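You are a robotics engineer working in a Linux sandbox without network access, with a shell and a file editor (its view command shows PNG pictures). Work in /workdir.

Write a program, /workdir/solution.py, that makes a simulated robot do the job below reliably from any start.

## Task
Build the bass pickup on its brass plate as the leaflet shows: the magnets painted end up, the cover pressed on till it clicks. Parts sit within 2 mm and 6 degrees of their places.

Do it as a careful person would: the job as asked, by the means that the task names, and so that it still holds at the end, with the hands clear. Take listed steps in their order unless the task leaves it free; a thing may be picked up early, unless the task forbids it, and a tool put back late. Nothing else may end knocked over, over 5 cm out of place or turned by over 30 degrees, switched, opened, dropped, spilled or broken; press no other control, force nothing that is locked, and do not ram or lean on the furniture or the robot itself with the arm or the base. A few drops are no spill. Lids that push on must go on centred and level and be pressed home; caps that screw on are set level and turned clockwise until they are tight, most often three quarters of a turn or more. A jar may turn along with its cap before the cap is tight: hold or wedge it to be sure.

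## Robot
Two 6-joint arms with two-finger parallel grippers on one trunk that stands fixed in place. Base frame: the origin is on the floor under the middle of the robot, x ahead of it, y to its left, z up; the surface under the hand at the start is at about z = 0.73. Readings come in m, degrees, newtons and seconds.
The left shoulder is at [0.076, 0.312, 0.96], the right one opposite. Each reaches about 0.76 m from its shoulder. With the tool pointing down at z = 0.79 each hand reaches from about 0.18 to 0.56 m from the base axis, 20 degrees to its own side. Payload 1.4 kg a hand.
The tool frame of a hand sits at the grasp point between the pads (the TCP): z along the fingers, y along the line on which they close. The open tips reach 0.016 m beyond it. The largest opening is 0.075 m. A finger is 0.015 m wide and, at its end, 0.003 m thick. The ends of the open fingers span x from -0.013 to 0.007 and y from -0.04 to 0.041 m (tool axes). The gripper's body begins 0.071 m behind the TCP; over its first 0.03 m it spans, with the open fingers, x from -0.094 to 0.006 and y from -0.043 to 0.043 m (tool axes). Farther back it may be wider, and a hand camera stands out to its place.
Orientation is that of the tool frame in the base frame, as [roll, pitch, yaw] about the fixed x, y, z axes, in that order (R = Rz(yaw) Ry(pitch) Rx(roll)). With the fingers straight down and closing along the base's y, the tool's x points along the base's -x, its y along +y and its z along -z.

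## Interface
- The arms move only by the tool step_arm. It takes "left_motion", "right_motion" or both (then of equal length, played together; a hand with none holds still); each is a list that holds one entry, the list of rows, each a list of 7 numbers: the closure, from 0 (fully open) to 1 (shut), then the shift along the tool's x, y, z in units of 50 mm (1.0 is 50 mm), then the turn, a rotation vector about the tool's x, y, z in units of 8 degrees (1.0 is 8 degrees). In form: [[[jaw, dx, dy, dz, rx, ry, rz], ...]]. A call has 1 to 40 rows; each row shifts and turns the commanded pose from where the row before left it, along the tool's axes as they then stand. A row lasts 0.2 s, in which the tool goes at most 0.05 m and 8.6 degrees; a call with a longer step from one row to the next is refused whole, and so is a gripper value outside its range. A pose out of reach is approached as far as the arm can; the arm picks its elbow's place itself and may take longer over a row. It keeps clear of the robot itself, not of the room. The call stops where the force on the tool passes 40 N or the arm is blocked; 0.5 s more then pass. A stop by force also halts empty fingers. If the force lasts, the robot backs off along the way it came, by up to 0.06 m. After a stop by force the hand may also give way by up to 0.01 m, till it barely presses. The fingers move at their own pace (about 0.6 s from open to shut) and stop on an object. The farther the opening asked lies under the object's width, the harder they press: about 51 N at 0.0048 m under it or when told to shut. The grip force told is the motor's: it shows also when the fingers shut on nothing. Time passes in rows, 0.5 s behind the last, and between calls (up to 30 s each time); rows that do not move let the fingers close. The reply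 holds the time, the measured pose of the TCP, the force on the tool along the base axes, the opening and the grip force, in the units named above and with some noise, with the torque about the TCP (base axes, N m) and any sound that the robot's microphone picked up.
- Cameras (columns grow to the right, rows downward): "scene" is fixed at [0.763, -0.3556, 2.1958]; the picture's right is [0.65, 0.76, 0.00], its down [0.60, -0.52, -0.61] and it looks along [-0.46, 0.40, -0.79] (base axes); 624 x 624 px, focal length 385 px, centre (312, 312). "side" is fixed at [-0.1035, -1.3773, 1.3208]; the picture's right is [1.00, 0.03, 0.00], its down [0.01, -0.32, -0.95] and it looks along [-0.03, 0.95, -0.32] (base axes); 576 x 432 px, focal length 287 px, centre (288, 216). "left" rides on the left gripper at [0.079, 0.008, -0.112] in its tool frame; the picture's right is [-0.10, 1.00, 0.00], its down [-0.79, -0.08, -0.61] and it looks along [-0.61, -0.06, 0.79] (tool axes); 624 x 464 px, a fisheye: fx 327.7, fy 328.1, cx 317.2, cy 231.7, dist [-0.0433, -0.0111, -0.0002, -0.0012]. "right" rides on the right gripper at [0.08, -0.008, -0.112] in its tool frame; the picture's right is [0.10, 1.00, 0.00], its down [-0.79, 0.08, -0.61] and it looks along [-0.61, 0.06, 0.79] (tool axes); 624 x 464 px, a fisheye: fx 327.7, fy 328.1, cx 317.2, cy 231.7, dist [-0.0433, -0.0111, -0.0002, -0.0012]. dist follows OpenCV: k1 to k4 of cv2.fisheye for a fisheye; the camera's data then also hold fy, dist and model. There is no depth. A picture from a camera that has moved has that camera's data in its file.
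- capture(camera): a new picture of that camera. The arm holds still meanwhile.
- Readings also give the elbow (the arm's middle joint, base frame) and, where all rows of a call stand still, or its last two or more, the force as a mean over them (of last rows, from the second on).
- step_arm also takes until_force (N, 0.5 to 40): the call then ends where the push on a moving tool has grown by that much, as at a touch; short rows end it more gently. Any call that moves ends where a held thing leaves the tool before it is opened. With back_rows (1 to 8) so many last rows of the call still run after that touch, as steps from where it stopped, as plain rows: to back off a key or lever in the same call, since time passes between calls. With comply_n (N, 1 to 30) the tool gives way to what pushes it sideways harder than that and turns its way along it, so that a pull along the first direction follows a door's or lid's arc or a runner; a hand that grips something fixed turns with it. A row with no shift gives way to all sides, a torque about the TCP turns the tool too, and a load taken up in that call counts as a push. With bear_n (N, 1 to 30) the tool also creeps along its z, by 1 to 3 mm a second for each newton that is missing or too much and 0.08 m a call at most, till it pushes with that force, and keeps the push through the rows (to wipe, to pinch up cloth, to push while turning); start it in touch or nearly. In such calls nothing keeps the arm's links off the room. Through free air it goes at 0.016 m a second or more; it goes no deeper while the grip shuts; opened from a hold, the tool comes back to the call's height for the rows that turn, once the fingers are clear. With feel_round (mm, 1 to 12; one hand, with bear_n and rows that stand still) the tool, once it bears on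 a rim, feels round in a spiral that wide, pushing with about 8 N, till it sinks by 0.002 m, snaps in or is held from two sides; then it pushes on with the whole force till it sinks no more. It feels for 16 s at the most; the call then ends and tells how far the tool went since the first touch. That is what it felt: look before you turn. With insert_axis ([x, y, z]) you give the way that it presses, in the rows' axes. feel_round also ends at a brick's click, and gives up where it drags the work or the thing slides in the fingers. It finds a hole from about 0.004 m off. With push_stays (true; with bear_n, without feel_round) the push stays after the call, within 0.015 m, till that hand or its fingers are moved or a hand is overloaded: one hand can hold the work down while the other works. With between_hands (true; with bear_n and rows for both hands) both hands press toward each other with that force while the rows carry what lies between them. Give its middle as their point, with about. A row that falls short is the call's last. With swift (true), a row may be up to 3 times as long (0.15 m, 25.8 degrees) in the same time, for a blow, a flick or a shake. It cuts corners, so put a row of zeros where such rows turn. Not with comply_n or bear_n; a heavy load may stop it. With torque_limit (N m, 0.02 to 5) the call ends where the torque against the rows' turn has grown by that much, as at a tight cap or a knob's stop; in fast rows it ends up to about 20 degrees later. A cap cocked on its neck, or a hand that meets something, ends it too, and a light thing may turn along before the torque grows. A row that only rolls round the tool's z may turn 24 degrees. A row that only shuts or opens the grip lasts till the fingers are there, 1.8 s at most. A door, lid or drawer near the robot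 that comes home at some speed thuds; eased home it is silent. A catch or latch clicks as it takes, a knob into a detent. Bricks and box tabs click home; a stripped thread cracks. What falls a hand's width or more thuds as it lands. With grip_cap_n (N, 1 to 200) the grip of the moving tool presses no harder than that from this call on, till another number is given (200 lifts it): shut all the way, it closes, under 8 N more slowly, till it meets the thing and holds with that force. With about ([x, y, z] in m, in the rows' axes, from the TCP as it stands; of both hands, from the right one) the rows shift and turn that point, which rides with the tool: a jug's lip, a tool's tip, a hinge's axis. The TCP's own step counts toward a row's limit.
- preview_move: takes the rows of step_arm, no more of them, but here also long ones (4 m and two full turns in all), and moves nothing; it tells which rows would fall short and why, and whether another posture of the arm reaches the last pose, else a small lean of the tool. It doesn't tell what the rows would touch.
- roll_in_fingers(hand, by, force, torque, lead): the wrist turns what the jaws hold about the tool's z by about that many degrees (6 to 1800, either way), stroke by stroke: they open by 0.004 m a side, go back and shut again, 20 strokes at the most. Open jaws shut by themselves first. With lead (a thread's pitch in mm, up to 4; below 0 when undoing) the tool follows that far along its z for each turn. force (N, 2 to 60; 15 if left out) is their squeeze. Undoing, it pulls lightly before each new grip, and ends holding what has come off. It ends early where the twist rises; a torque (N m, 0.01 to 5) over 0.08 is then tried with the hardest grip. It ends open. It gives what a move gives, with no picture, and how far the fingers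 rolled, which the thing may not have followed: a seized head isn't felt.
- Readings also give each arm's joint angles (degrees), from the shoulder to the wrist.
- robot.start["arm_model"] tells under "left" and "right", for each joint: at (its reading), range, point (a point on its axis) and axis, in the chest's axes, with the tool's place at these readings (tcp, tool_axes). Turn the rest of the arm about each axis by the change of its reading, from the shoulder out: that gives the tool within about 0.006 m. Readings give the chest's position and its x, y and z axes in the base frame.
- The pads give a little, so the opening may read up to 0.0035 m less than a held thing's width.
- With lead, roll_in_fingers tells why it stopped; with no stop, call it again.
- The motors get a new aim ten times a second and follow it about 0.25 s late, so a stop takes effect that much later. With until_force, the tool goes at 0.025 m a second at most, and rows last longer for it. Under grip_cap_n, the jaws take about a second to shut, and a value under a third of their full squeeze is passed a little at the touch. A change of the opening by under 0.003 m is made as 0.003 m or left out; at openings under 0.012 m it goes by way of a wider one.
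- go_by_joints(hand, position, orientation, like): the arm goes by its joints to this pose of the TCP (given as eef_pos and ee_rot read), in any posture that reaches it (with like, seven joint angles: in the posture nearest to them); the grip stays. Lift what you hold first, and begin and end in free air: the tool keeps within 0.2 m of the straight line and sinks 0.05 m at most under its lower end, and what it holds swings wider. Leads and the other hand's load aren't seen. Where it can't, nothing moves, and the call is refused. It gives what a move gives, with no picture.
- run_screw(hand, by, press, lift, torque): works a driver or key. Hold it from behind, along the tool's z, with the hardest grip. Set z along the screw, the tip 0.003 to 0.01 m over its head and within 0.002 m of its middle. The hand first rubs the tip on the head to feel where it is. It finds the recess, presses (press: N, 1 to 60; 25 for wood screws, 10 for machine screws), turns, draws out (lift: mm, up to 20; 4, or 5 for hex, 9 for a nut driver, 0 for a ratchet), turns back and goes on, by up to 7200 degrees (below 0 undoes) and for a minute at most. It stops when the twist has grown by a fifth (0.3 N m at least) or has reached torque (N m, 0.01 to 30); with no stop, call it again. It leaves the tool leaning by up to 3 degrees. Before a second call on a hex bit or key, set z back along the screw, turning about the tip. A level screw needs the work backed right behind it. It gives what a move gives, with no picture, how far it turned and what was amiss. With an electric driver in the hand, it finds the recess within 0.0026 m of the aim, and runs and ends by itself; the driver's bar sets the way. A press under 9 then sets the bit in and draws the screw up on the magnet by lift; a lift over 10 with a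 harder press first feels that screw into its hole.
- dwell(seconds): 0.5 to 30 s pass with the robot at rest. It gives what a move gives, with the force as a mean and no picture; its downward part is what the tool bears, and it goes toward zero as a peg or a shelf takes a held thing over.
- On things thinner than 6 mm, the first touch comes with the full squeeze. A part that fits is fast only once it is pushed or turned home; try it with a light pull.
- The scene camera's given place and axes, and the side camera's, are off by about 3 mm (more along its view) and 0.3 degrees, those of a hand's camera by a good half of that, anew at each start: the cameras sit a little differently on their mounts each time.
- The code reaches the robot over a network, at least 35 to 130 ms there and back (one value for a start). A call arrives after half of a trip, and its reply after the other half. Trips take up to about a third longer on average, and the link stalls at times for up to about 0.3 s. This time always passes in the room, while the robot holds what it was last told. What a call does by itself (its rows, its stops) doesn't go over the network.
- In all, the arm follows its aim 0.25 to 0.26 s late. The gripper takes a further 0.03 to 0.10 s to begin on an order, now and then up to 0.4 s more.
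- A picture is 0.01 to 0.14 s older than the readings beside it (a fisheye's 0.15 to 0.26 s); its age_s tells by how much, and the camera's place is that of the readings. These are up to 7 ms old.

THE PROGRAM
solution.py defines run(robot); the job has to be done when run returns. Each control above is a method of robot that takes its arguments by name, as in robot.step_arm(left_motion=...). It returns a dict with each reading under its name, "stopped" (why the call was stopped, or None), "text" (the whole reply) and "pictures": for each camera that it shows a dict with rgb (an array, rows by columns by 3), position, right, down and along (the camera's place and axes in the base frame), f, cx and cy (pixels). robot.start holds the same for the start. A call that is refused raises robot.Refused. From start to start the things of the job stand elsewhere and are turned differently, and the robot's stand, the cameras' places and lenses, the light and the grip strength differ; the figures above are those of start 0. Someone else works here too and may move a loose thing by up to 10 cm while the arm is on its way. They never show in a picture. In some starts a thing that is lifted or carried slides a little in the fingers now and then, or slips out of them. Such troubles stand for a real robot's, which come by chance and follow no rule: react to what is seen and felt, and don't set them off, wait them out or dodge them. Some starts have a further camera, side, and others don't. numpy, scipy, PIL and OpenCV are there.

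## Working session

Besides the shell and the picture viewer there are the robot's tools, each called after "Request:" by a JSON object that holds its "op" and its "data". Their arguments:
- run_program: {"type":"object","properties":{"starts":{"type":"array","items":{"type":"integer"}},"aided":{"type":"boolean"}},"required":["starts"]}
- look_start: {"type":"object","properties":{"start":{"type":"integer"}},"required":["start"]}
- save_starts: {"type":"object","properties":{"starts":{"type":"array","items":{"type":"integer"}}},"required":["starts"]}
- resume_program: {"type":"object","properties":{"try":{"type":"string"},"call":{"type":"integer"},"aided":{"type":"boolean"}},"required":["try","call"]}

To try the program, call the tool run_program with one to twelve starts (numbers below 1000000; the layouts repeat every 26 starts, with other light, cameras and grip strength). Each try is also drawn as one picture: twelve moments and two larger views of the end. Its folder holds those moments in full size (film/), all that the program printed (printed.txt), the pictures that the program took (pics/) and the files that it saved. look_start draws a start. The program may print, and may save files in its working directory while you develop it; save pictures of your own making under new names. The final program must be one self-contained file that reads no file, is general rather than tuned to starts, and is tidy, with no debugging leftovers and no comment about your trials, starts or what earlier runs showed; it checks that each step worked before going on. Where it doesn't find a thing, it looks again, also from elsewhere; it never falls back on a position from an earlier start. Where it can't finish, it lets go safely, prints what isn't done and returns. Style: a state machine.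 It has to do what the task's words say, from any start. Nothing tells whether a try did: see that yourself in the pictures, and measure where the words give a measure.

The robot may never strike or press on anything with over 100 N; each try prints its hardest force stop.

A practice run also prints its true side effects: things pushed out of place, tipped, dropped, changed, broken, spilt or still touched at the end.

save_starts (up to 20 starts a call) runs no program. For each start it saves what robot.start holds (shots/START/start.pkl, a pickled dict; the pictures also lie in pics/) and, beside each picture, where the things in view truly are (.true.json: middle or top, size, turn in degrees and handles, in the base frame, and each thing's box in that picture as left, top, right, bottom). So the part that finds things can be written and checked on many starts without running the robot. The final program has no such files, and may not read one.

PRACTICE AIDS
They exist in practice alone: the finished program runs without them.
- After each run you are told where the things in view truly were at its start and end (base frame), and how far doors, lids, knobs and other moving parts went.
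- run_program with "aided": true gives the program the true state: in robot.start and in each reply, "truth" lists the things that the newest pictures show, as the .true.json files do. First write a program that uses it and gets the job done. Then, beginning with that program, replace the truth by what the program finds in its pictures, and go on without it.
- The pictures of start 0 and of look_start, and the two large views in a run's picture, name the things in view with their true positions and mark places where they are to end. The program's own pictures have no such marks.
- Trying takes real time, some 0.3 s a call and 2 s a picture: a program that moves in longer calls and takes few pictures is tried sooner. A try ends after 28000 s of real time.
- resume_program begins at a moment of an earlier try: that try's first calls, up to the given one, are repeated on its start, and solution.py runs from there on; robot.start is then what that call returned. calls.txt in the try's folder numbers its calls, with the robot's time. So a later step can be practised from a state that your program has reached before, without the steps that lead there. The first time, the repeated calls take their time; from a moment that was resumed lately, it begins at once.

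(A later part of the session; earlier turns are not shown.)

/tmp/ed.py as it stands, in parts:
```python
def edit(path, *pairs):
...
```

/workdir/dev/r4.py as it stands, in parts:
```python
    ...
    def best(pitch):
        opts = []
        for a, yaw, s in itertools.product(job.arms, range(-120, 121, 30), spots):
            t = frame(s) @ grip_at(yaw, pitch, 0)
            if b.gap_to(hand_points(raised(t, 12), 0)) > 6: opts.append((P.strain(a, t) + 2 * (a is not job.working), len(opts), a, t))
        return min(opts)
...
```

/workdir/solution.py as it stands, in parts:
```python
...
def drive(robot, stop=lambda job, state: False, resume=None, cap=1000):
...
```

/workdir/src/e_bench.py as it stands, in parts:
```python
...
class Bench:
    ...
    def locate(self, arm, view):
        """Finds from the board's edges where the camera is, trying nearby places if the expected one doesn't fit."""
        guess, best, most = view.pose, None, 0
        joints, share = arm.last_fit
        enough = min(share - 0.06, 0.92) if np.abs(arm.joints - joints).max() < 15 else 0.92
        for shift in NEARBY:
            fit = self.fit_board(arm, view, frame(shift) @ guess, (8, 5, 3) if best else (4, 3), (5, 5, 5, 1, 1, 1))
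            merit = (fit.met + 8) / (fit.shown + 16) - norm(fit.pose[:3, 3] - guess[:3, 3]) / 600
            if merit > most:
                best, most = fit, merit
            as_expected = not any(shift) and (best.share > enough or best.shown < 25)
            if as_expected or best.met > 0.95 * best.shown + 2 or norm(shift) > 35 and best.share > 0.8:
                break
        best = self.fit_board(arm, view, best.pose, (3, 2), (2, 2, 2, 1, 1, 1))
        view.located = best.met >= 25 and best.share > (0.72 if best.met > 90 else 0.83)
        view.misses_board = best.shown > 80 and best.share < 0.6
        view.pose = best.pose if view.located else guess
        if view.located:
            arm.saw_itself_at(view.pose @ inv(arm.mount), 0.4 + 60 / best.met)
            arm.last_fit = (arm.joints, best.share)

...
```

```bash
cd /workdir && cat dev/hooks.py dev/drop.py dev/r1.py dev/r10.py dev/build.sh dev/res.sh; cat dev/sim.py; ls runs | tail -30
```

```text
# ---- dev hooks
import pickle as _pk, time as _time, os as _os, traceback as _tb
np.set_printoptions(precision=2, suppress=True, linewidth=200)
SEEN = {}; _F = open('log.txt', 'w'); _os.makedirs('ov', exist_ok=True); _os.makedirs('ck', exist_ok=True)
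def say(*a): print(*a, file=_F, flush=True)
class Counted:
    def __init__(s, r): s.r = r; s.n = 0; s.start = r.start; s.Refused = r.Refused; s.truth = r.start.get('truth'); s.t = 0
    def __getattr__(s, k):
        if k.startswith('__'): raise AttributeError(k)
        def f(**kw):
            s.n += 1; r = getattr(s.r, k)(**kw); s.truth = r.get('truth', s.truth); s.t = r.get('time', s.t)
            odd = [l for l in r['text'].split('\n') if l and not l.startswith(('time', 'left_', 'right_', 'chest', 'truth', 'left joints', 'right joints', 'stops so far')) and 'allow a turn' not in l and k != 'capture']
            if odd or r.get('stopped'): say('   TEXT', s.n, r.get('stopped'), odd)
            return r
        return f
def nm(p): return p.kind + '~' * getattr(p, 'toppled', 0) + '(%.1f %.1f %.1f y%.1f t%.1f)' % (*p.pose[:3, 3], yaw_of(p.pose), tilt_of(p.pose))
_fit = View.fit
def _fit2(self, pose, edges, *a, **k):
    f = _fit(self, pose, edges, *a, **k)
    self.__dict__.setdefault('fits', []).append((next((n for n, e in PART_EDGES.items() if e is edges), 'board' if edges is BOARD_EDGES else 'held' if len(edges) < 20 else '?'), f))
    return f
View.fit = _fit2
_picture = Arm.picture
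def _pic(self):
    self.last_picture = _picture(self); return self.last_picture
Arm.picture = _pic
def overlay(bench, view, rgb, name):
    im = cv2.resize(rgb[..., ::-1], None, fx=2, fy=2, interpolation=cv2.INTER_CUBIC)
    for pose, e, c in [(np.eye(4), BOARD_EDGES, (255, 255, 0))] + [(p.pose, PART_EDGES[p.kind], (0, 255, 0)) for p in [bench.plate] + bench.parts]:
        px = view.pixels(place(pose, e[:, :3]))
        for q in px[view.is_clear(view.blind, px)]: cv2.circle(im, tuple(int(v) for v in np.round((q * 2 + .5) * 4)), 3, c, -1, cv2.LINE_AA, 2)
    cv2.imwrite(name, im[::-1, ::-1], [1, 88])
_look = Bench.look
def _look2(self, arm):
    before = arm.pose; n0 = list(self.parts)
    pre = _pk.dumps((self, {k: v for k, v in arm.__dict__.items() if k not in ('robot', 'last_picture')}))
    v = _look(self, arm); n = arm.robot.n
    _pk.dump((pre, arm.last_picture, arm.reading, arm.joints, arm.opening), open('ck/look%04d.pkl' % n, 'wb'))
    last = {}
    for k, f in v.fits: last.setdefault(k, []).append('%d/%d' % (f.met, f.shown))
    say(' look', n, arm.side[0], 'ok' if v.located else 'LOST', 'corr', difference(arm.pose, before), 'op %.1f' % arm.opening, ' '.join(k + ':' + ','.join(x if len(x) < 4 else x[:1] + ['..%d..' % len(x)] + x[-1:]) for k, x in last.items() if k != '?'),
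        ('load ' + nm(arm.load) + ' ' + str(arm.load_in_hand[:3, 3]) ) if arm.load else '', ['GONE ' + nm(p) for p in n0 if p not in self.parts] or '')
    if getattr(arm, 'wanted', None) is not None:
        g = frame(GRIP_POINT); say('  MISS', difference(arm.pose @ g, arm.wanted @ g), 'lead', difference(arm.aim, arm.reading)[:3]); arm.wanted = None
    for t in (arm.robot.truth or []) if hasattr(arm.robot, 'truth') else []:
        if 'cover' in t['name'] or 'board' in t['name'] and 'kit' in t['name']:
            c = np.array(t['centre']) * 1000; o = SEEN.get(t['name'])
            if o is not None and norm(c - o) > 1.9 and not (arm.load and arm.load.kind == 'cover'): say('  TRUTH moved', t['name'], o, c)
            if o is None or norm(c - o) > 1.9: SEEN[t['name']] = c
    overlay(self, v, arm.last_picture['rgb'], 'ov/%04d.jpg' % n)
    return v
Bench.look = _look2
_desc = Arm.descend
def _desc2(self, pose, *a, **k):
    self.wanted = pose; _desc(self, pose, *a, **k)
Arm.descend = _desc2
_take = Arm.take_readings
_M = open('moves.pkl', 'wb')
def _take2(self, reply):
    _take(self, reply)
    if hasattr(self, 'aim'): _pk.dump(('move', self.side, self.robot.n, reply['time'], self.aim, self.reading, self.joints, self.force, self.opening, None), _M); _M.flush()
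Arm.take_readings = _take2
_saw = Arm.saw_itself_at
def _saw2(self, pose, doubt):
    _pk.dump(('saw', self.side, self.robot.n, self.robot.t, pose, self.reading, self.joints, self.world, doubt, self.load and self.load.kind), _M); _saw(self, pose, doubt)
Arm.saw_itself_at = _saw2
_offset = Bench.offset
def _offset2(self, part, goal):
    r = _offset(self, part, goal)
    if part in self.parts: say('  OFF', part.kind, np.array(r), (part.pose - self.pose_of(goal))[:3, 3], 't%.1f' % tilt_of(part.pose))
    return r
Bench.offset = _offset2
_aim = Arm.aim_at
def _aim2(self, *aims, pace):
    self.wanted = None; _aim(self, *aims, pace=pace)
    if abs(self.force[2]) > 7: say('  FORCE', self.robot.n, self.force, difference(self.aim, self.reading))
Arm.aim_at = _aim2
_acc = Bench.account_for
def _acc2(self, *patches):
    m = _acc(self, *patches)
    if m: say('  STRAY', nm(m), '*' if m.seat else '', 'middle', m.middle)
    return m
Bench.account_for = _acc2
_bp = between_pads
def between_pads(in_hand, hold):
    r = _bp(in_hand, hold); say('  DEPTH %.1f of %.1f' % (depth_of(inv(r)), depth_of(hold))); return r
def describe(m):
    return '%s %s pitch %.0f open %.0f spin %.0f way %s %s' % (m.arm.side, nm(m.part), m.pitch, m.opening, m.spin, m.way, '' if isinstance(m.goal, Seat) else 'STAGE %s%s' % (m.goal[:2, 3], ' UP' * int(m.stands_up)))
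def drive(robot, stop=lambda job, state: False, resume=None, cap=1000):
    robot = Counted(robot)
    if resume:
        job, name, robot.n, seats = _pk.load(open(resume, 'rb')); SEATS[:] = seats
        job.robot = robot
        for a in job.arms: a.robot = robot
        job.bench.__dict__.setdefault('astray', set()); job.planner.picks = {}
        for p in job.bench.parts + [job.bench.plate]: p.__dict__.setdefault('toppled', False); p.__dict__.setdefault('round', p.kind in MAGNETS)
        if job.move and not hasattr(job.move, 'to_seat'): job.move.to_seat = isinstance(job.move.goal, Seat); job.move.stands_up = False
        state = getattr(job, name)
    else:
        job = Job(robot); state = job.get_ready
    try:
        while state and not stop(job, state) and robot.t < cap:
            job.robot = None; job.trouble = str(job.trouble)
            for a in job.arms: a.robot = None; a.last_picture = None
            _pk.dump((job, state.__name__, robot.n, SEATS), open('ck/%04d_%s.pkl' % (robot.n, state.__name__), 'wb'))
            job.robot = robot
            for a in job.arms: a.robot = robot
            say('STATE', robot.n, 't%.0f' % robot.t, state.__name__, describe(job.move) if state.__name__ == 'approach' else ('!! %s %s' % (job.setbacks, job.trouble)) if state.__name__ in ('recover', 'finish') else '')
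            if state.__name__ in ('choose', 'finish'): say('  parts', *[nm(p) + ('*' if p.seat else '') for p in [job.bench.plate] + job.bench.parts if p.kind not in MAGNETS], 'leaflet', job.bench.leaflet, 'magnets', sum(p.kind in MAGNETS for p in job.bench.parts))
            state = job.step(state)
    except Exception:
        say(_tb.format_exc()); print(_tb.format_exc()[-400:])
    return job
import sys as _sys, types as _ty
_m = _ty.ModuleType('lib'); _m.__dict__.update(globals()); _sys.modules['lib'] = _m
for _c in (Job, Arm, Bench, Part, Seat, Move, Planner, Kinematics, ReadingError): _c.__module__ = 'lib'
RNG = np.random.default_rng(int(robot_seed) if (robot_seed := 'SEED').isdigit() else 0)
def play(self, aims, **options):
    k = getattr(self, 'drop_at', None)
    if k is None: return _play(self, aims, **options)
    self.drop_at = None; rows, commanded = [], self.aim; k = int(k * len(aims)); aims = aims[:k + 5]
    if len(aims) > 40: _play(self, aims[:-30]); k -= len(aims) - 30; aims = aims[-30:]; commanded = self.aim
    c = round(1 - (self.load.size[0] + 10) / 75, 3)
    for i, aim in enumerate(aims):
        step = inv(commanded) @ aim; row = np.round(np.r_[step[:3, 3] / 50, to_rotvec(step[:3, :3]) / 8], 3)
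        commanded = commanded @ frame(row[:3] * 50, from_rotvec(row[3:] * 8)); rows.append([1.0 if i < k else c] + row.tolist())
    self.take_readings(self.robot.step_arm(**{self.side + "_motion": [rows]})); self.aim = commanded; self.closure = c
    self.take_readings(self.robot.dwell(seconds=0.7))
    say('DROPPED', self.load.kind, 'at row', k, 'of', len(aims), 'hand', self.pose[:3, 3])
_play = Arm.play; Arm.play = play
DONE = set(); _travel = Job.travel; _carry = Job.carry
def travel(self, arm, pose):
    m = self.move
    if arm.load and m.to_seat and SEATS.index(m.goal) in DROPS and SEATS.index(m.goal) not in DONE:
        DONE.add(SEATS.index(m.goal)); self.use(arm); self.rise(arm); arm.drop_at = RNG.uniform(0.05, 0.8)
    _travel(self, arm, pose)
Job.travel = travel
def run(robot):
    drive(robot)
RNG = np.random.default_rng(int(robot_seed) if (robot_seed := 'SEED').isdigit() else 0)
def play(self, aims, **options):
    k = getattr(self, 'drop_at', None)
    if k is None: return _play(self, aims, **options)
    self.drop_at = None; rows, commanded = [], self.aim; k = int(k * len(aims)); aims = aims[:k + 5]
    if len(aims) > 40: _play(self, aims[:-30]); k -= len(aims) - 30; aims = aims[-30:]; commanded = self.aim
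    c = round(1 - (self.load.size[0] + 10) / 75, 3)
    for i, aim in enumerate(aims):
        step = inv(commanded) @ aim; row = np.round(np.r_[step[:3, 3] / 50, to_rotvec(step[:3, :3]) / 8], 3)
        commanded = commanded @ frame(row[:3] * 50, from_rotvec(row[3:] * 8)); rows.append([1.0 if i < k else c] + row.tolist())
    self.take_readings(self.robot.step_arm(**{self.side + "_motion": [rows]})); self.aim = commanded; self.closure = c
    self.take_readings(self.robot.dwell(seconds=0.7))
    say('DROPPED', self.load.kind, 'at row', k, 'of', len(aims), 'hand', self.pose[:3, 3])
_play = Arm.play; Arm.play = play
DONE = set(); _travel = Job.travel; _carry = Job.carry
def travel(self, arm, pose):
    m = self.move
    if arm.load and m.to_seat and SEATS.index(m.goal) in DROPS and SEATS.index(m.goal) not in DONE:
        DONE.add(SEATS.index(m.goal)); self.use(arm); self.rise(arm); arm.drop_at = RNG.uniform(0.05, 0.8)
    _travel(self, arm, pose)
Job.travel = travel
DROPS = range(6, 10)
def run(robot):
    drive(robot, resume='RESUME', cap=2400, stop=lambda job, state: state.__name__ == 'inspect')
#!/bin/bash
cd /workdir; cat src/*.py > dev/lib.py
if [ -z "$1" ]; then cp dev/lib.py solution.py; else cat dev/lib.py dev/hooks.py $1 > solution.py; fi
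python3 -m py_compile solution.py
#!/bin/bash
# res.sh devfile RUN CALL STATE [seed]
cd /workdir; f=$(ls /workdir/runs/$2/ck/$(printf %04d $3)_$4.pkl) || exit 1
sed "s#'RESUME'#'$f'#; s#'SEED'#'${5:-0}'#" $1 > /tmp/rr.py; dev/build.sh /tmp/rr.py
import sys,pickle,json,time; sys.path.insert(0,'/workdir/dev')
from lib import *
np.set_printoptions(precision=1,suppress=True,linewidth=200)
class R: pass
def setup(s):
    r=R(); r.start=pickle.load(open(f'/workdir/shots/{s}/start.pkl','rb'))
    T={}
    import glob
    for f in glob.glob(f'/workdir/shots/{s}/pics/*.true.json'):
        for t in json.load(open(f))['things']: T[(t['name'],tuple(t['centre']))]=t
    T=list(T.values())
    C={(550,-50):(0,20),(500,0):(1,18,25),(500,-50):(2,8,19),(500,-100):(3,9,10,13,21),(500,50):(4,12,23,24),(500,100):(5,),(550,50):(6,14),(550,100):(7,),(550,0):(11,15,16,17,22)}
    c=[k for k,v in C.items() if s%26 in v][0]
    arms=[Arm(r,x) for x in ('right','left')]
    for a in arms: a.world=frame((*c,739))
    b=Bench(); b.leaflet=165
    for t in T:
        for kind in ('coil','cover'):
            if kind in t['name']:
                m=np.array(t['centre'])*1000-(*c,739); yaw=t['yaw']+90
                o=np.abs(m[:2])-BOARD_HALF; k=o.argmax(); n=np.zeros(3); n[k]=np.sign(m[k])
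                Rm=turn(np.cross(Z,n),t['tilt'])@turn(Z,yaw)
                b.parts.append(Part(kind,frame(m,Rm)@frame((0,0,SIZES[kind][2]/2))))
    for (x,y),col in zip(RACK_SLOTS,'blue red red blue red blue blue red'.split()): b.parts.append(Part(col,frame((x,y,SIZES[col][2]))))
    return arms,b,c
def desc(m,b):
    if m is None: return 'NONE'
    g=b.pose_of(m.goal)
    return ('' if isinstance(m.goal,Seat) else 'STAGE:')+f"{m.arm.side[0]}p{m.pitch:.0f}"+(f"r{norm(difference(m.pick,m.hold)[3:]):.0f}" if norm(m.pick-m.hold)>1e-6 else '')+f"s{m.arm.slack(m.part.pose@m.pick):.0f}/{m.arm.slack(g@flat(0,0,0,m.spin)@m.hold):.0f}"
if __name__=='__main__':
  for s in map(int,sys.argv[1:]):
    arms,b,c=setup(s); P=Planner(arms,b); out=[]; t0=time.time()
    for seat in SEATS:
        ps=[p for p in b.parts if p.kind==seat.kind and not p.seat]
        if not ps: out.append('-'); b.parts.append(Part(seat.kind,b.pose_of(seat))); b.parts[-1].seat=seat; continue
        if seat.kind in MAGNETS: ps[0].pose=b.pose_of(seat); ps[0].seat=seat; continue
        m=P.plan_for(seat); out.append('|'+seat.kind+':'+desc(m,b))
        if m and not isinstance(m.goal,Seat):
            m.part.pose=m.goal; m=P.plan_for(seat); out.append(desc(m,b))
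        p=m.part if m else ps[0]
        p.pose=b.pose_of(seat); p.seat=seat
    m=P.press(b.parts[[p.kind for p in b.parts].index('cover')]); a,g=(m.arm,m.hold) if m else (None,None)
    out.append('press:%s p%.0f y%.0f'%(a.side[0],np.degrees(np.arcsin(-g[2,0])),yaw_of(g)) if a else 'NOPRESS')
    a,g=P.viewpoint(np.array([0,0,18.]),60,(20,10,30,0))
    out.append('insp:%s p%.0f y%.0f'%(a.side[0],np.degrees(np.arcsin(-g[2,0])),yaw_of(g)) if a else 'NOINSP')
    print(s,c,*out,f'{time.time()-t0:.0f}s',flush=True)
015_start4
015_start9
016_start1
016_start11
016_start12
016_start9
017_start1
017_start9
018_start0
018_start11
018_start2
018_start4
018_start6
018_start9
019_start0
019_start1
019_start11
019_start3
019_start6
019_start9
020_start27
020_start4
020_start40
020_start42
020_start43
020_start9
021_start9
022_start27
023_start7
024_start27
```

```bash
cd /workdir && python3 - <<'E'
import sys; sys.path.insert(0,'/workdir/dev'); from ed import edit
edit('src/e_bench.py',("view.misses_board = best.shown > 80 and best.share < 0.6","view.misses_board = best.shown > 80 and best.share < 0.6 and guess[2, 3] > 75"))
E
cat > dev/r1.py <<'E'
def run(robot):
    drive(robot, cap=1500)
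E
dev/build.sh dev/r1.py && tail -3 solution.py
```

```text
for _c in (Job, Arm, Bench, Part, Seat, Move, Planner, Kinematics, ReadingError): _c.__module__ = 'lib'
def run(robot):
    drive(robot, cap=1500)
```

Request:
{"op": "run_program", "data": {"starts": [55,56,57,60,62,63,64,65,67,69,70,71], "aided": true}}

```text
start 55: the program ran to its end; ended at 571 s after 378 calls; force stops 0; side effects: none; picture: runs/025_start55/film.png
truly, at the start (base frame, m): wound coil middle [0.604, -0.034, 0.744], turned -42.0 degrees; wound coil middle [0.517, -0.292, 0.746], turned 84.0 degrees; blue pole magnet middle [0.524, 0.047, 0.748], turned -90.0 degrees; red pole magnet middle [0.524, 0.079, 0.749], turned -90.0 degrees; red pole magnet middle [0.476, 0.015, 0.749], turned -90.0 degrees; blue pole magnet middle [0.476, 0.079, 0.748], turned -90.0 degrees; red pole magnet middle [0.476, 0.047, 0.749], turned -90.0 degrees; blue pole magnet middle [0.476, -0.017, 0.748], turned -90.0 degrees; black pickup cover middle [0.417, -0.268, 0.747], turned 28.0 degrees; brass pickup plate middle [0.5, -0.1, 0.743], turned -90.0 degrees; pickup kit board middle [0.5, -0.1, 0.738], turned -90.0 degrees
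truly, at the end (base frame, m): wound coil middle [0.51, -0.1, 0.749], turned -90.0 degrees; wound coil middle [0.488, -0.101, 0.749], turned -90.0 degrees; blue pole magnet middle [0.487, -0.072, 0.751], turned -110.0 degrees; red pole magnet middle [0.51, -0.11, 0.752], turned -93.0 degrees; blue pole magnet middle [0.487, -0.129, 0.751], turned -93.0 degrees; red pole magnet middle [0.487, -0.11, 0.752], turned -91.0 degrees; red pole magnet middle [0.509, -0.091, 0.752], turned -110.0 degrees; blue pole magnet middle [0.51, -0.129, 0.751], turned 39.0 degrees; black pickup cover middle [0.499, -0.101, 0.75], turned -90.0 degrees; yellow band t-shirt middle [0.605, 0.364, 0.765], its own corners (two of the hem, then the upper outer ends) [[0.6, 0.283, 0.732], [0.582, 0.359, 0.731], [0.703, 0.38, 0.731], [0.532, 0.303, 0.733]], the middle of its top edge [0.658, 0.456, 0.732], 17% lying open; brass pickup plate middle [0.499, -0.101, 0.743], turned -90.0 degrees; pickup kit board middle [0.498, -0.101, 0.738], turned -90.0 degrees
The pickup is built, and its cover has clicked.

start 56: the program ran to its end; ended at 600 s after 395 calls; force stops 0; side effects: none; picture: runs/025_start56/film.png
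truly, at the start (base frame, m): wound coil middle [0.39, 0.149, 0.743], turned -54.0 degrees; wound coil middle [0.447, -0.171, 0.743], turned 163.0 degrees; red pole magnet middle [0.524, 0.229, 0.749], turned -90.0 degrees; red pole magnet middle [0.476, 0.165, 0.749], turned -90.0 degrees; blue pole magnet middle [0.476, 0.229, 0.748], turned -90.0 degrees; red pole magnet middle [0.476, 0.197, 0.749], turned -90.0 degrees; black pickup cover middle [0.448, -0.085, 0.747], turned -87.0 degrees; brass pickup plate middle [0.5, 0.05, 0.743], turned -90.0 degrees; pickup kit board middle [0.5, 0.05, 0.738], turned -90.0 degrees
truly, at the end (base frame, m): wound coil middle [0.489, 0.051, 0.749], turned -90.0 degrees; wound coil middle [0.511, 0.051, 0.749], turned -89.0 degrees; blue pole magnet middle [0.488, 0.08, 0.751], turned 112.0 degrees; red pole magnet middle [0.488, 0.061, 0.752], turned -108.0 degrees; red pole magnet middle [0.511, 0.042, 0.752], turned -90.0 degrees; blue pole magnet middle [0.511, 0.08, 0.751], turned 96.0 degrees; blue pole magnet middle [0.489, 0.022, 0.751], turned -114.0 degrees; red pole magnet middle [0.489, 0.042, 0.752], turned -111.0 degrees; red pole magnet middle [0.511, 0.061, 0.752], turned -90.0 degrees; blue pole magnet middle [0.511, 0.023, 0.751], turned -89.0 degrees; black pickup cover middle [0.5, 0.051, 0.75], turned -89.0 degrees; pickup kit board middle [0.5, 0.051, 0.738], turned -90.0 degrees; yellow band t-shirt middle [0.605, 0.514, 0.765], its own corners (two of the hem, then the upper outer ends) [[0.601, 0.433, 0.732], [0.582, 0.509, 0.731], [0.703, 0.53, 0.731], [0.532, 0.453, 0.733]], the middle of its top edge [0.658, 0.606, 0.732], 17% lying open; brass pickup plate middle [0.5, 0.051, 0.743],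 turned -90.0 degrees; orange cloth middle [0.669, -0.364, 0.749], its own corners [[0.575, -0.398, 0.731], [0.646, -0.443, 0.731], [0.696, -0.329, 0.753], [0.62, -0.337, 0.731]], 22% lying open; order board middle [0.495, -0.41, 0.539], turned -90.0 degrees
The pickup is built, and its cover has clicked.

start 57: the program ran to its end; ended at 596 s after 399 calls; force stops 0; side effects: none; picture: runs/025_start57/film.png
truly, at the start (base frame, m): wound coil middle [0.592, 0.227, 0.746], turned 174.0 degrees; wound coil middle [0.51, -0.035, 0.746], turned -95.0 degrees; red pole magnet middle [0.476, 0.215, 0.749], turned -90.0 degrees; blue pole magnet middle [0.476, 0.279, 0.748], turned -90.0 degrees; red pole magnet middle [0.524, 0.183, 0.749], turned -90.0 degrees; red pole magnet middle [0.476, 0.247, 0.749], turned -90.0 degrees; blue pole magnet middle [0.476, 0.183, 0.748], turned -90.0 degrees; black pickup cover middle [0.42, -0.044, 0.747], turned -157.0 degrees; brass pickup plate middle [0.5, 0.1, 0.743], turned -90.0 degrees; pickup kit board middle [0.5, 0.1, 0.738], turned -90.0 degrees
truly, at the end (base frame, m): wound coil middle [0.511, 0.1, 0.749], turned 90.0 degrees; wound coil middle [0.489, 0.1, 0.749], turned -90.0 degrees; blue pole magnet middle [0.489, 0.129, 0.751], turned -110.0 degrees; red pole magnet middle [0.489, 0.11, 0.752], turned -109.0 degrees; red pole magnet middle [0.511, 0.091, 0.752], turned -131.0 degrees; blue pole magnet middle [0.511, 0.129, 0.751], turned -107.0 degrees; blue pole magnet middle [0.489, 0.072, 0.751], turned -101.0 degrees; red pole magnet middle [0.511, 0.11, 0.752], turned -111.0 degrees; blue pole magnet middle [0.511, 0.072, 0.751], turned -109.0 degrees; black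 pickup cover middle [0.5, 0.1, 0.75], turned 90.0 degrees; pickup kit board middle [0.5, 0.1, 0.738], turned -90.0 degrees; brass pickup plate middle [0.5, 0.1, 0.743], turned -90.0 degrees; order board middle [0.495, -0.36, 0.539], turned -90.0 degrees; yellow band t-shirt middle [0.605, 0.564, 0.765], its own corners (two of the hem, then the upper outer ends) [[0.601, 0.483, 0.732], [0.582, 0.559, 0.731], [0.703, 0.58, 0.731], [0.532, 0.503, 0.733]], the middle of its top edge [0.658, 0.656, 0.732], 17% lying open; orange cloth middle [0.669, -0.314, 0.749], its own corners [[0.575, -0.348, 0.731], [0.646, -0.393, 0.731], [0.696, -0.279, 0.753], [0.62, -0.287, 0.731]], 22% lying open
The pickup is built, and its cover has clicked.

start 60: the program ran to its end; ended at 594 s after 382 calls; force stops 0; side effects: none; picture: runs/025_start60/film.png
truly, at the start (base frame, m): wound coil middle [0.585, -0.218, 0.746], turned 69.0 degrees; wound coil middle [0.51, -0.185, 0.746], turned -95.0 degrees; blue pole magnet middle [0.524, 0.097, 0.748], turned -90.0 degrees; red pole magnet middle [0.524, 0.129, 0.749], turned -90.0 degrees; red pole magnet middle [0.476, 0.065, 0.749], turned -90.0 degrees; blue pole magnet middle [0.476, 0.129, 0.748], turned -90.0 degrees; blue pole magnet middle [0.524, 0.065, 0.748], turned -90.0 degrees; red pole magnet middle [0.524, 0.033, 0.749], turned -90.0 degrees; red pole magnet middle [0.476, 0.097, 0.749], turned -90.0 degrees; blue pole magnet middle [0.476, 0.033, 0.748], turned -90.0 degrees; black pickup cover middle [0.398, -0.262, 0.744], turned 71.0 degrees; brass pickup plate middle [0.5, -0.05, 0.743], turned -90.0 degrees; pickup kit board middle [0.5, -0.05, 0.738], turned -90.0 degrees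; yellow band t-shirt middle [0.605, 0.414, 0.765], its own corners (two of the hem, then the upper outer ends) [[0.6, 0.333, 0.732], [0.582, 0.409, 0.731], [0.703, 0.43, 0.731], [0.532, 0.353, 0.733]], the middle of its top edge [0.658, 0.506, 0.732], 17% lying open
truly, at the end (base frame, m): wound coil middle [0.511, -0.049, 0.749], turned 90.0 degrees; wound coil middle [0.488, -0.049, 0.749], turned -90.0 degrees; blue pole magnet middle [0.488, -0.02, 0.751], turned -85.0 degrees; red pole magnet middle [0.488, -0.039, 0.752], turned 30.0 degrees; red pole magnet middle [0.511, -0.058, 0.752], turned -90.0 degrees; blue pole magnet middle [0.511, -0.02, 0.751], turned -90.0 degrees; blue pole magnet middle [0.488, -0.077, 0.751], turned -113.0 degrees; red pole magnet middle [0.488, -0.058, 0.752], turned 29.0 degrees; red pole magnet middle [0.511, -0.039, 0.752], turned -90.0 degrees; blue pole magnet middle [0.51, -0.077, 0.751], turned -90.0 degrees; black pickup cover middle [0.499, -0.049, 0.75], turned -91.0 degrees; yellow band t-shirt middle [0.605, 0.414, 0.765], its own corners (two of the hem, then the upper outer ends) [[0.6, 0.333, 0.732], [0.582, 0.409, 0.731], [0.703, 0.43, 0.731], [0.532, 0.353, 0.733]], the middle of its top edge [0.658, 0.506, 0.732], 17% lying open; brass pickup plate middle [0.499, -0.049, 0.743], turned -90.0 degrees; pickup kit board middle [0.499, -0.049, 0.738], turned -90.0 degrees; orange cloth middle [0.669, -0.464, 0.749], its own corners [[0.575, -0.498, 0.731], [0.646, -0.543, 0.731], [0.696, -0.429, 0.753], [0.62, -0.437, 0.731]], 22% lying open
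The pickup is built, and its cover has clicked.

start 62: the program ran to its end; ended at 594 s after 392 calls; force stops 0; side effects: none; picture: runs/025_start62/film.png
truly, at the start (base frame, m): wound coil middle [0.569, -0.282, 0.746], turned -20.0 degrees; wound coil middle [0.448, -0.323, 0.741], turned -3.0 degrees; blue pole magnet middle [0.524, 0.047, 0.748], turned -90.0 degrees; red pole magnet middle [0.524, 0.079, 0.749], turned -90.0 degrees; red pole magnet middle [0.476, 0.015, 0.749], turned -90.0 degrees; blue pole magnet middle [0.476, 0.079, 0.748], turned -90.0 degrees; blue pole magnet middle [0.524, 0.015, 0.748], turned -90.0 degrees; red pole magnet middle [0.524, -0.017, 0.749], turned -90.0 degrees; red pole magnet middle [0.476, 0.047, 0.749], turned -90.0 degrees; blue pole magnet middle [0.476, -0.017, 0.748], turned -90.0 degrees; black pickup cover middle [0.448, -0.235, 0.747], turned -87.0 degrees; brass pickup plate middle [0.5, -0.1, 0.743], turned -90.0 degrees; pickup kit board middle [0.5, -0.1, 0.738], turned -90.0 degrees; yellow band t-shirt middle [0.605, 0.364, 0.765], its own corners (two of the hem, then the upper outer ends) [[0.6, 0.283, 0.732], [0.582, 0.359, 0.731], [0.703, 0.38, 0.731], [0.532, 0.303, 0.733]], the middle of its top edge [0.658, 0.456, 0.732], 17% lying open
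truly, at the end (base frame, m): wound coil middle [0.511, -0.099, 0.749], turned 90.0 degrees; wound coil middle [0.488, -0.099, 0.749], turned 90.0 degrees; blue pole magnet middle [0.488, -0.071, 0.751], turned -109.0 degrees; red pole magnet middle [0.488, -0.09, 0.752], turned -110.0 degrees; red pole magnet middle [0.51, -0.109, 0.752], turned -90.0 degrees; blue pole magnet middle [0.511, -0.071, 0.751], turned -111.0 degrees; blue pole magnet middle [0.488, -0.128, 0.751], turned -85.0 degrees; red pole magnet middle [0.488, -0.109, 0.752], turned -94.0 degrees; red pole magnet middle [0.511, -0.09, 0.752], turned -91.0 degrees; blue pole magnet middle [0.511, -0.128, 0.751], turned 46.0 degrees; black pickup cover middle [0.5, -0.099, 0.75], turned -91.0 degrees; yellow band t-shirt middle [0.605, 0.364, 0.765], its own corners (two of the hem, then the upper outer ends) [[0.6, 0.283, 0.732], [0.582, 0.359, 0.731], [0.703, 0.38, 0.731], [0.532, 0.303, 0.733]], the middle of its top edge [0.658, 0.456, 0.732], 17% lying open; brass pickup plate middle [0.5, -0.099, 0.743], turned -90.0 degrees; pickup kit board middle [0.499, -0.1, 0.738], turned -90.0 degrees; orange pick tin middle [0.45, -0.56, 0.552], turned -95.0 degrees; orange cloth middle [0.669, -0.514, 0.749], its own corners [[0.575, -0.548, 0.731], [0.646, -0.593, 0.731], [0.696, -0.479, 0.753], [0.619, -0.487, 0.731]], 22% lying open
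The pickup is built, and its cover has clicked.

start 63: the program ran to its end; ended at 602 s after 383 calls; force stops 0; side effects: none; picture: runs/025_start63/film.png
truly, at the start (base frame, m): wound coil middle [0.449, 0.131, 0.744], turned -108.0 degrees; wound coil middle [0.588, -0.166, 0.746], turned 70.0 degrees; red pole magnet middle [0.526, 0.115, 0.749], turned -90.0 degrees; black pickup cover middle [0.482, -0.197, 0.747], turned 105.0 degrees; brass pickup plate middle [0.55, 0.0, 0.743], turned -90.0 degrees; pickup kit board middle [0.55, 0.0, 0.738], turned -90.0 degrees
truly, at the end (base frame, m): wound coil middle [0.56, 0.001, 0.749], turned 90.0 degrees; blue pole magnet middle [0.537, 0.03, 0.751], turned -108.0 degrees; red pole magnet middle [0.537, 0.011, 0.752], turned -108.0 degrees; red pole magnet middle [0.559, -0.008, 0.752], turned -96.0 degrees; blue pole magnet middle [0.56, 0.03, 0.751], turned -94.0 degrees; blue pole magnet middle [0.537, -0.027, 0.751], turned -90.0 degrees; red pole magnet middle [0.537, -0.008, 0.752], turned -88.0 degrees; red pole magnet middle [0.56, 0.011, 0.752], turned -90.0 degrees; blue pole magnet middle [0.56, -0.027, 0.751], turned -95.0 degrees; black pickup cover middle [0.549, 0.001, 0.75], turned -91.0 degrees; yellow band t-shirt middle [0.655, 0.464, 0.765], its own corners (two of the hem, then the upper outer ends) [[0.65, 0.383, 0.732], [0.632, 0.459, 0.731], [0.753, 0.48, 0.731], [0.582, 0.403, 0.733]], the middle of its top edge [0.708, 0.556, 0.732], 17% lying open; pickup kit board middle [0.548, 0.002, 0.738], turned -90.0 degrees
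The pickup is built, and its cover has clicked.

start 64: the program ran to its end; ended at 578 s after 395 calls; force stops 0; side effects: none; picture: runs/025_start64/film.png
truly, at the start (base frame, m): wound coil middle [0.56, 0.084, 0.746], turned -84.0 degrees; wound coil middle [0.531, -0.07, 0.746], turned -156.0 degrees; blue pole magnet middle [0.524, 0.197, 0.748], turned -90.0 degrees; red pole magnet middle [0.524, 0.229, 0.749], turned -90.0 degrees; red pole magnet middle [0.476, 0.165, 0.749], turned -90.0 degrees; blue pole magnet middle [0.476, 0.229, 0.748], turned -90.0 degrees; blue pole magnet middle [0.524, 0.165, 0.748], turned -90.0 degrees; red pole magnet middle [0.524, 0.133, 0.749], turned -90.0 degrees; red pole magnet middle [0.476, 0.197, 0.749], turned -90.0 degrees; blue pole magnet middle [0.476, 0.133, 0.748], turned -90.0 degrees; black pickup cover middle [0.448, -0.085, 0.747], turned -87.0 degrees; pickup kit board middle [0.5, 0.05, 0.738], turned -90.0 degrees; brass pickup plate middle [0.5, 0.05, 0.743], turned -90.0 degrees; yellow band t-shirt middle [0.605, 0.514, 0.765], its own corners (two of the hem, then the upper outer ends) [[0.601, 0.433, 0.732], [0.582, 0.509, 0.731], [0.703, 0.53, 0.731], [0.532, 0.453, 0.733]], the middle of its top edge [0.658, 0.606, 0.732], 17% lying open
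truly, at the end (base frame, m): wound coil middle [0.488, 0.051, 0.749], turned -90.0 degrees; wound coil middle [0.511, 0.051, 0.749], turned -90.0 degrees; blue pole magnet middle [0.488, 0.079, 0.751], turned 101.0 degrees; red pole magnet middle [0.489, 0.06, 0.752], turned -107.0 degrees; red pole magnet middle [0.511, 0.041, 0.752], turned -88.0 degrees; blue pole magnet middle [0.511, 0.08, 0.751], turned -107.0 degrees; blue pole magnet middle [0.488, 0.022, 0.751], turned -109.0 degrees; red pole magnet middle [0.489, 0.041, 0.752], turned -108.0 degrees; red pole magnet middle [0.511, 0.06, 0.752], turned 112.0 degrees; blue pole magnet middle [0.511, 0.022, 0.751], turned -81.0 degrees; black pickup cover middle [0.5, 0.051, 0.75], turned -90.0 degrees; orange pick tin middle [0.45, -0.41, 0.552], turned -95.0 degrees; pickup kit board middle [0.5, 0.05, 0.738], turned -90.0 degrees; brass pickup plate middle [0.5, 0.051, 0.743], turned -90.0 degrees; yellow band t-shirt middle [0.605, 0.514, 0.765], its own corners (two of the hem, then the upper outer ends) [[0.601, 0.433, 0.732], [0.582, 0.509, 0.731], [0.703, 0.53, 0.731], [0.532, 0.453, 0.733]], the middle of its top edge [0.658, 0.606, 0.732], 17% lying open; orange cloth middle [0.669, -0.364, 0.749], its own corners [[0.575, -0.398, 0.731], [0.646, -0.443, 0.731], [0.696, -0.329, 0.753], [0.62, -0.337, 0.731]], 22% lying open
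The pickup is built, and its cover has clicked.

start 65: the program ran to its end; ended at 589 s after 387 calls; force stops 0; side effects: none; picture: runs/025_start65/film.png
truly, at the start (base frame, m): wound coil middle [0.583, -0.145, 0.746], turned -98.0 degrees; wound coil middle [0.426, -0.234, 0.746], turned 104.0 degrees; blue pole magnet middle [0.524, 0.047, 0.748], turned -90.0 degrees; red pole magnet middle [0.524, 0.079, 0.749], turned -90.0 degrees; red pole magnet middle [0.476, 0.015, 0.749], turned -90.0 degrees; blue pole magnet middle [0.476, 0.079, 0.748], turned -90.0 degrees; blue pole magnet middle [0.524, 0.015, 0.748], turned -90.0 degrees; red pole magnet middle [0.524, -0.017, 0.749], turned -90.0 degrees; red pole magnet middle [0.476, 0.047, 0.749], turned -90.0 degrees; blue pole magnet middle [0.476, -0.017, 0.748], turned -90.0 degrees; black pickup cover middle [0.449, -0.334, 0.743], turned 168.0 degrees; brass pickup plate middle [0.5, -0.1, 0.743], turned -90.0 degrees; pickup kit board middle [0.5, -0.1, 0.738], turned -90.0 degrees; yellow band t-shirt middle [0.605, 0.364, 0.765], its own corners (two of the hem, then the upper outer ends) [[0.6, 0.283, 0.732], [0.582, 0.359, 0.731], [0.703, 0.38, 0.731], [0.532, 0.303, 0.733]], the middle of its top edge [0.658, 0.456, 0.732], 17% lying open
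truly, at the end (base frame, m): wound coil middle [0.51, -0.099, 0.749], turned -90.0 degrees; wound coil middle [0.489, -0.099, 0.749], turned -90.0 degrees; blue pole magnet middle [0.488, -0.071, 0.751], turned -111.0 degrees; red pole magnet middle [0.488, -0.09, 0.752], turned -101.0 degrees; red pole magnet middle [0.511, -0.109, 0.752], turned -90.0 degrees; blue pole magnet middle [0.51, -0.07, 0.751], turned -109.0 degrees; blue pole magnet middle [0.488, -0.128, 0.751], turned -91.0 degrees; red pole magnet middle [0.489, -0.109, 0.752], turned -90.0 degrees; red pole magnet middle [0.511, -0.09, 0.752], turned -95.0 degrees; blue pole magnet middle [0.511, -0.128, 0.751], turned -90.0 degrees; black pickup cover middle [0.5, -0.1, 0.75], turned 89.0 degrees; yellow band t-shirt middle [0.605, 0.364, 0.765], its own corners (two of the hem, then the upper outer ends) [[0.6, 0.283, 0.732], [0.582, 0.359, 0.731], [0.703, 0.38, 0.731], [0.532, 0.303, 0.733]], the middle of its top edge [0.658, 0.456, 0.732], 17% lying open; brass pickup plate middle [0.5, -0.1, 0.743], turned -90.0 degrees; pickup kit board middle [0.499, -0.1, 0.738], turned -90.0 degrees; orange cloth middle [0.669, -0.514, 0.749], its own corners [[0.575, -0.548, 0.731], [0.646, -0.593, 0.731], [0.696, -0.479, 0.753], [0.619, -0.487, 0.731]], 22% lying open
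The pickup is built, and its cover has clicked.

start 67: the program ran to its end; ended at 548 s after 373 calls; force stops 0; side effects: none; picture: runs/025_start67/film.png
truly, at the start (base frame, m): wound coil middle [0.462, 0.134, 0.746], turned 3.0 degrees; wound coil middle [0.56, -0.135, 0.746], turned -95.0 degrees; blue pole magnet middle [0.574, 0.147, 0.748], turned -90.0 degrees; red pole magnet middle [0.574, 0.179, 0.749], turned -90.0 degrees; red pole magnet middle [0.526, 0.115, 0.749], turned -90.0 degrees; blue pole magnet middle [0.526, 0.179, 0.748], turned -90.0 degrees; blue pole magnet middle [0.574, 0.115, 0.748], turned -90.0 degrees; red pole magnet middle [0.574, 0.083, 0.749], turned -90.0 degrees; red pole magnet middle [0.526, 0.147, 0.749], turned -90.0 degrees; blue pole magnet middle [0.526, 0.083, 0.748], turned -90.0 degrees; black pickup cover middle [0.472, -0.177, 0.747], turned -134.0 degrees; brass pickup plate middle [0.55, 0.0, 0.743], turned -90.0 degrees; pickup kit board middle [0.55, 0.0, 0.738], turned -90.0 degrees; yellow band t-shirt middle [0.655, 0.464, 0.765], its own corners (two of the hem, then the upper outer ends) [[0.65, 0.383, 0.732], [0.632, 0.459, 0.731], [0.753, 0.48, 0.731], [0.582, 0.403, 0.733]], the middle of its top edge [0.708, 0.556, 0.732], 17% lying open
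truly, at the end (base frame, m): wound coil middle [0.538, 0.002, 0.749], turned -90.0 degrees; wound coil middle [0.56, 0.002, 0.749], turned -90.0 degrees; blue pole magnet middle [0.537, 0.03, 0.751], turned -103.0 degrees; red pole magnet middle [0.537, 0.011, 0.752], turned -108.0 degrees; red pole magnet middle [0.56, -0.008, 0.752], turned -84.0 degrees; blue pole magnet middle [0.56, 0.03, 0.751], turned -91.0 degrees; blue pole magnet middle [0.538, -0.027, 0.751], turned -92.0 degrees; red pole magnet middle [0.537, -0.008, 0.752], turned -96.0 degrees; red pole magnet middle [0.56, 0.011, 0.752], turned -79.0 degrees; blue pole magnet middle [0.559, -0.027, 0.751], turned -92.0 degrees; black pickup cover middle [0.549, 0.002, 0.75], turned -91.0 degrees; yellow band t-shirt middle [0.655, 0.464, 0.765], its own corners (two of the hem, then the upper outer ends) [[0.65, 0.383, 0.732], [0.632, 0.459, 0.731], [0.753, 0.48, 0.731], [0.582, 0.403, 0.733]], the middle of its top edge [0.708, 0.556, 0.732], 17% lying open; pickup kit board middle [0.549, 0.001, 0.738], turned -90.0 degrees
The pickup is built, and its cover has clicked.

start 69: the program ran to its end; ended at 671 s after 442 calls; force stops 0; side effects: none; picture: runs/025_start69/film.png
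truly, at the start (base frame, m): wound coil middle [0.655, 0.057, 0.744], turned -52.0 degrees; wound coil middle [0.522, -0.127, 0.746], turned 141.0 degrees; blue pole magnet middle [0.526, 0.179, 0.748], turned -90.0 degrees; red pole magnet middle [0.526, 0.147, 0.749], turned -90.0 degrees; black pickup cover middle [0.562, -0.233, 0.744], turned -22.0 degrees; brass pickup plate middle [0.55, 0.0, 0.743], turned -90.0 degrees; pickup kit board middle [0.55, 0.0, 0.738], turned -90.0 degrees
truly, at the end (base frame, m): wound coil middle [0.56, 0.002, 0.749], turned -90.0 degrees; wound coil middle [0.537, 0.002, 0.749], turned -90.0 degrees; blue pole magnet middle [0.538, 0.03, 0.751], turned -96.0 degrees; red pole magnet middle [0.538, 0.011, 0.752], turned -94.0 degrees; red pole magnet middle [0.56, -0.008, 0.752], turned -91.0 degrees; blue pole magnet middle [0.56, 0.03, 0.751], turned -91.0 degrees; blue pole magnet middle [0.537, -0.027, 0.751], turned -87.0 degrees; red pole magnet middle [0.538, -0.008, 0.752], turned -84.0 degrees; red pole magnet middle [0.56, 0.011, 0.752], turned -93.0 degrees; blue pole magnet middle [0.56, -0.027, 0.751], turned -88.0 degrees; black pickup cover middle [0.549, 0.002, 0.75], turned 90.0 degrees; yellow band t-shirt middle [0.655, 0.464, 0.765], its own corners (two of the hem, then the upper outer ends) [[0.65, 0.383, 0.732], [0.632, 0.459, 0.731], [0.753, 0.48, 0.731], [0.582, 0.403, 0.733]], the middle of its top edge [0.708, 0.556, 0.732], 17% lying open; orange pick tin middle [0.5, -0.46, 0.552], turned -95.0 degrees
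The pickup is built, and its cover has clicked.

start 70: the program ran to its end; ended at 606 s after 407 calls; force stops 0; side effects: none; picture: runs/025_start70/film.png
truly, at the start (base frame, m): wound coil middle [0.602, -0.045, 0.744], turned -114.0 degrees; wound coil middle [0.542, -0.193, 0.746], turned -75.0 degrees; blue pole magnet middle [0.524, 0.147, 0.748], turned -90.0 degrees; red pole magnet middle [0.524, 0.179, 0.749], turned -90.0 degrees; red pole magnet middle [0.476, 0.115, 0.749], turned -90.0 degrees; blue pole magnet middle [0.476, 0.179, 0.748], turned -90.0 degrees; blue pole magnet middle [0.524, 0.115, 0.748], turned -90.0 degrees; red pole magnet middle [0.524, 0.083, 0.749], turned -90.0 degrees; red pole magnet middle [0.476, 0.147, 0.749], turned -90.0 degrees; blue pole magnet middle [0.476, 0.083, 0.748], turned -90.0 degrees; black pickup cover middle [0.442, -0.227, 0.745], turned -90.0 degrees; brass pickup plate middle [0.5, 0.0, 0.743], turned -90.0 degrees; pickup kit board middle [0.5, 0.0, 0.738], turned -90.0 degrees; yellow band t-shirt middle [0.605, 0.464, 0.765], its own corners (two of the hem, then the upper outer ends) [[0.6, 0.383, 0.732], [0.582, 0.459, 0.731], [0.703, 0.48, 0.731], [0.532, 0.403, 0.733]], the middle of its top edge [0.658, 0.556, 0.732], 17% lying open; white order box left side middle [0.411, -0.132, 0.536], turned to 0.0 degrees (shut 90.0, open 0.0)
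truly, at the end (base frame, m): wound coil middle [0.489, 0.005, 0.749], turned 90.0 degrees; blue pole magnet middle [0.489, 0.034, 0.751], turned 111.0 degrees; red pole magnet middle [0.489, 0.014, 0.752], turned -87.0 degrees; red pole magnet middle [0.512, -0.005, 0.752], turned -86.0 degrees; blue pole magnet middle [0.511, 0.034, 0.751], turned 110.0 degrees; blue pole magnet middle [0.489, -0.023, 0.751], turned -87.0 degrees; red pole magnet middle [0.489, -0.004, 0.752], turned -87.0 degrees; red pole magnet middle [0.511, 0.014, 0.752], turned -90.0 degrees; blue pole magnet middle [0.511, -0.023, 0.751], turned -86.0 degrees; black pickup cover middle [0.5, 0.005, 0.75], turned -90.0 degrees; yellow band t-shirt middle [0.605, 0.464, 0.765], its own corners (two of the hem, then the upper outer ends) [[0.6, 0.383, 0.732], [0.582, 0.459, 0.731], [0.703, 0.48, 0.731], [0.532, 0.403, 0.733]], the middle of its top edge [0.658, 0.556, 0.732], 17% lying open; orange pick tin middle [0.45, -0.46, 0.552], turned -95.0 degrees; pickup kit board middle [0.5, 0.004, 0.738], turned -90.0 degrees; orange cloth middle [0.669, -0.414, 0.749], its own corners [[0.575, -0.448, 0.731], [0.646, -0.493, 0.731], [0.696, -0.379, 0.753], [0.62, -0.387, 0.731]], 22% lying open; brass pickup plate middle [0.5, 0.005, 0.743], turned -90.0 degrees; order board middle [0.495, -0.46, 0.539], turned -90.0 degrees
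truly, parts that move: white order box left side turns from 90 (shut) to 0 (open) degrees: 0 at the start, 0 to 0 on the way, 0 at the end
The pickup is built, and its cover has clicked.

start 71: the program ran to its end; ended at 649 s after 409 calls; force stops 0; side effects: none; picture: runs/025_start71/film.png
truly, at the start (base frame, m): wound coil middle [0.604, -0.138, 0.744], turned 136.0 degrees; wound coil middle [0.501, -0.211, 0.746], turned -44.0 degrees; blue pole magnet middle [0.524, 0.097, 0.748], turned -90.0 degrees; red pole magnet middle [0.524, 0.129, 0.749], turned -90.0 degrees; red pole magnet middle [0.476, 0.065, 0.749], turned -90.0 degrees; blue pole magnet middle [0.476, 0.129, 0.748], turned -90.0 degrees; blue pole magnet middle [0.524, 0.065, 0.748], turned -90.0 degrees; red pole magnet middle [0.524, 0.033, 0.749], turned -90.0 degrees; red pole magnet middle [0.476, 0.097, 0.749], turned -90.0 degrees; blue pole magnet middle [0.476, 0.033, 0.748], turned -90.0 degrees; black pickup cover middle [0.407, -0.271, 0.744], turned -95.0 degrees; brass pickup plate middle [0.5, -0.05, 0.743], turned -90.0 degrees; pickup kit board middle [0.5, -0.05, 0.738], turned -90.0 degrees; yellow band t-shirt middle [0.605, 0.414, 0.765], its own corners (two of the hem, then the upper outer ends) [[0.6, 0.333, 0.732], [0.582, 0.409, 0.731], [0.703, 0.43, 0.731], [0.532, 0.353, 0.733]], the middle of its top edge [0.658, 0.506, 0.732], 17% lying open
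truly, at the end (base frame, m): wound coil middle [0.51, -0.049, 0.749], turned -90.0 degrees; wound coil middle [0.488, -0.049, 0.749], turned 90.0 degrees; blue pole magnet middle [0.488, -0.02, 0.751], turned 141.0 degrees; red pole magnet middle [0.488, -0.04, 0.752], turned -85.0 degrees; red pole magnet middle [0.51, -0.058, 0.752], turned -111.0 degrees; blue pole magnet middle [0.51, -0.021, 0.751], turned -100.0 degrees; blue pole magnet middle [0.488, -0.078, 0.751], turned -111.0 degrees; red pole magnet middle [0.488, -0.059, 0.752], turned -89.0 degrees; red pole magnet middle [0.51, -0.039, 0.752], turned -87.0 degrees; blue pole magnet middle [0.51, -0.077, 0.751], turned -91.0 degrees; black pickup cover middle [0.499, -0.049, 0.75], turned -90.0 degrees; yellow band t-shirt middle [0.605, 0.414, 0.765], its own corners (two of the hem, then the upper outer ends) [[0.6, 0.333, 0.732], [0.582, 0.409, 0.731], [0.703, 0.43, 0.731], [0.532, 0.353, 0.733]], the middle of its top edge [0.658, 0.506, 0.732], 17% lying open; brass pickup plate middle [0.499, -0.049, 0.743], turned -90.0 degrees; pickup kit board middle [0.499, -0.049, 0.738], turned -90.0 degrees; orange cloth middle [0.669, -0.464, 0.749], its own corners [[0.575, -0.498, 0.731], [0.646, -0.543, 0.731], [0.696, -0.429, 0.753], [0.62, -0.437, 0.731]], 22% lying open
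The pickup is built, and its cover has clicked.
```

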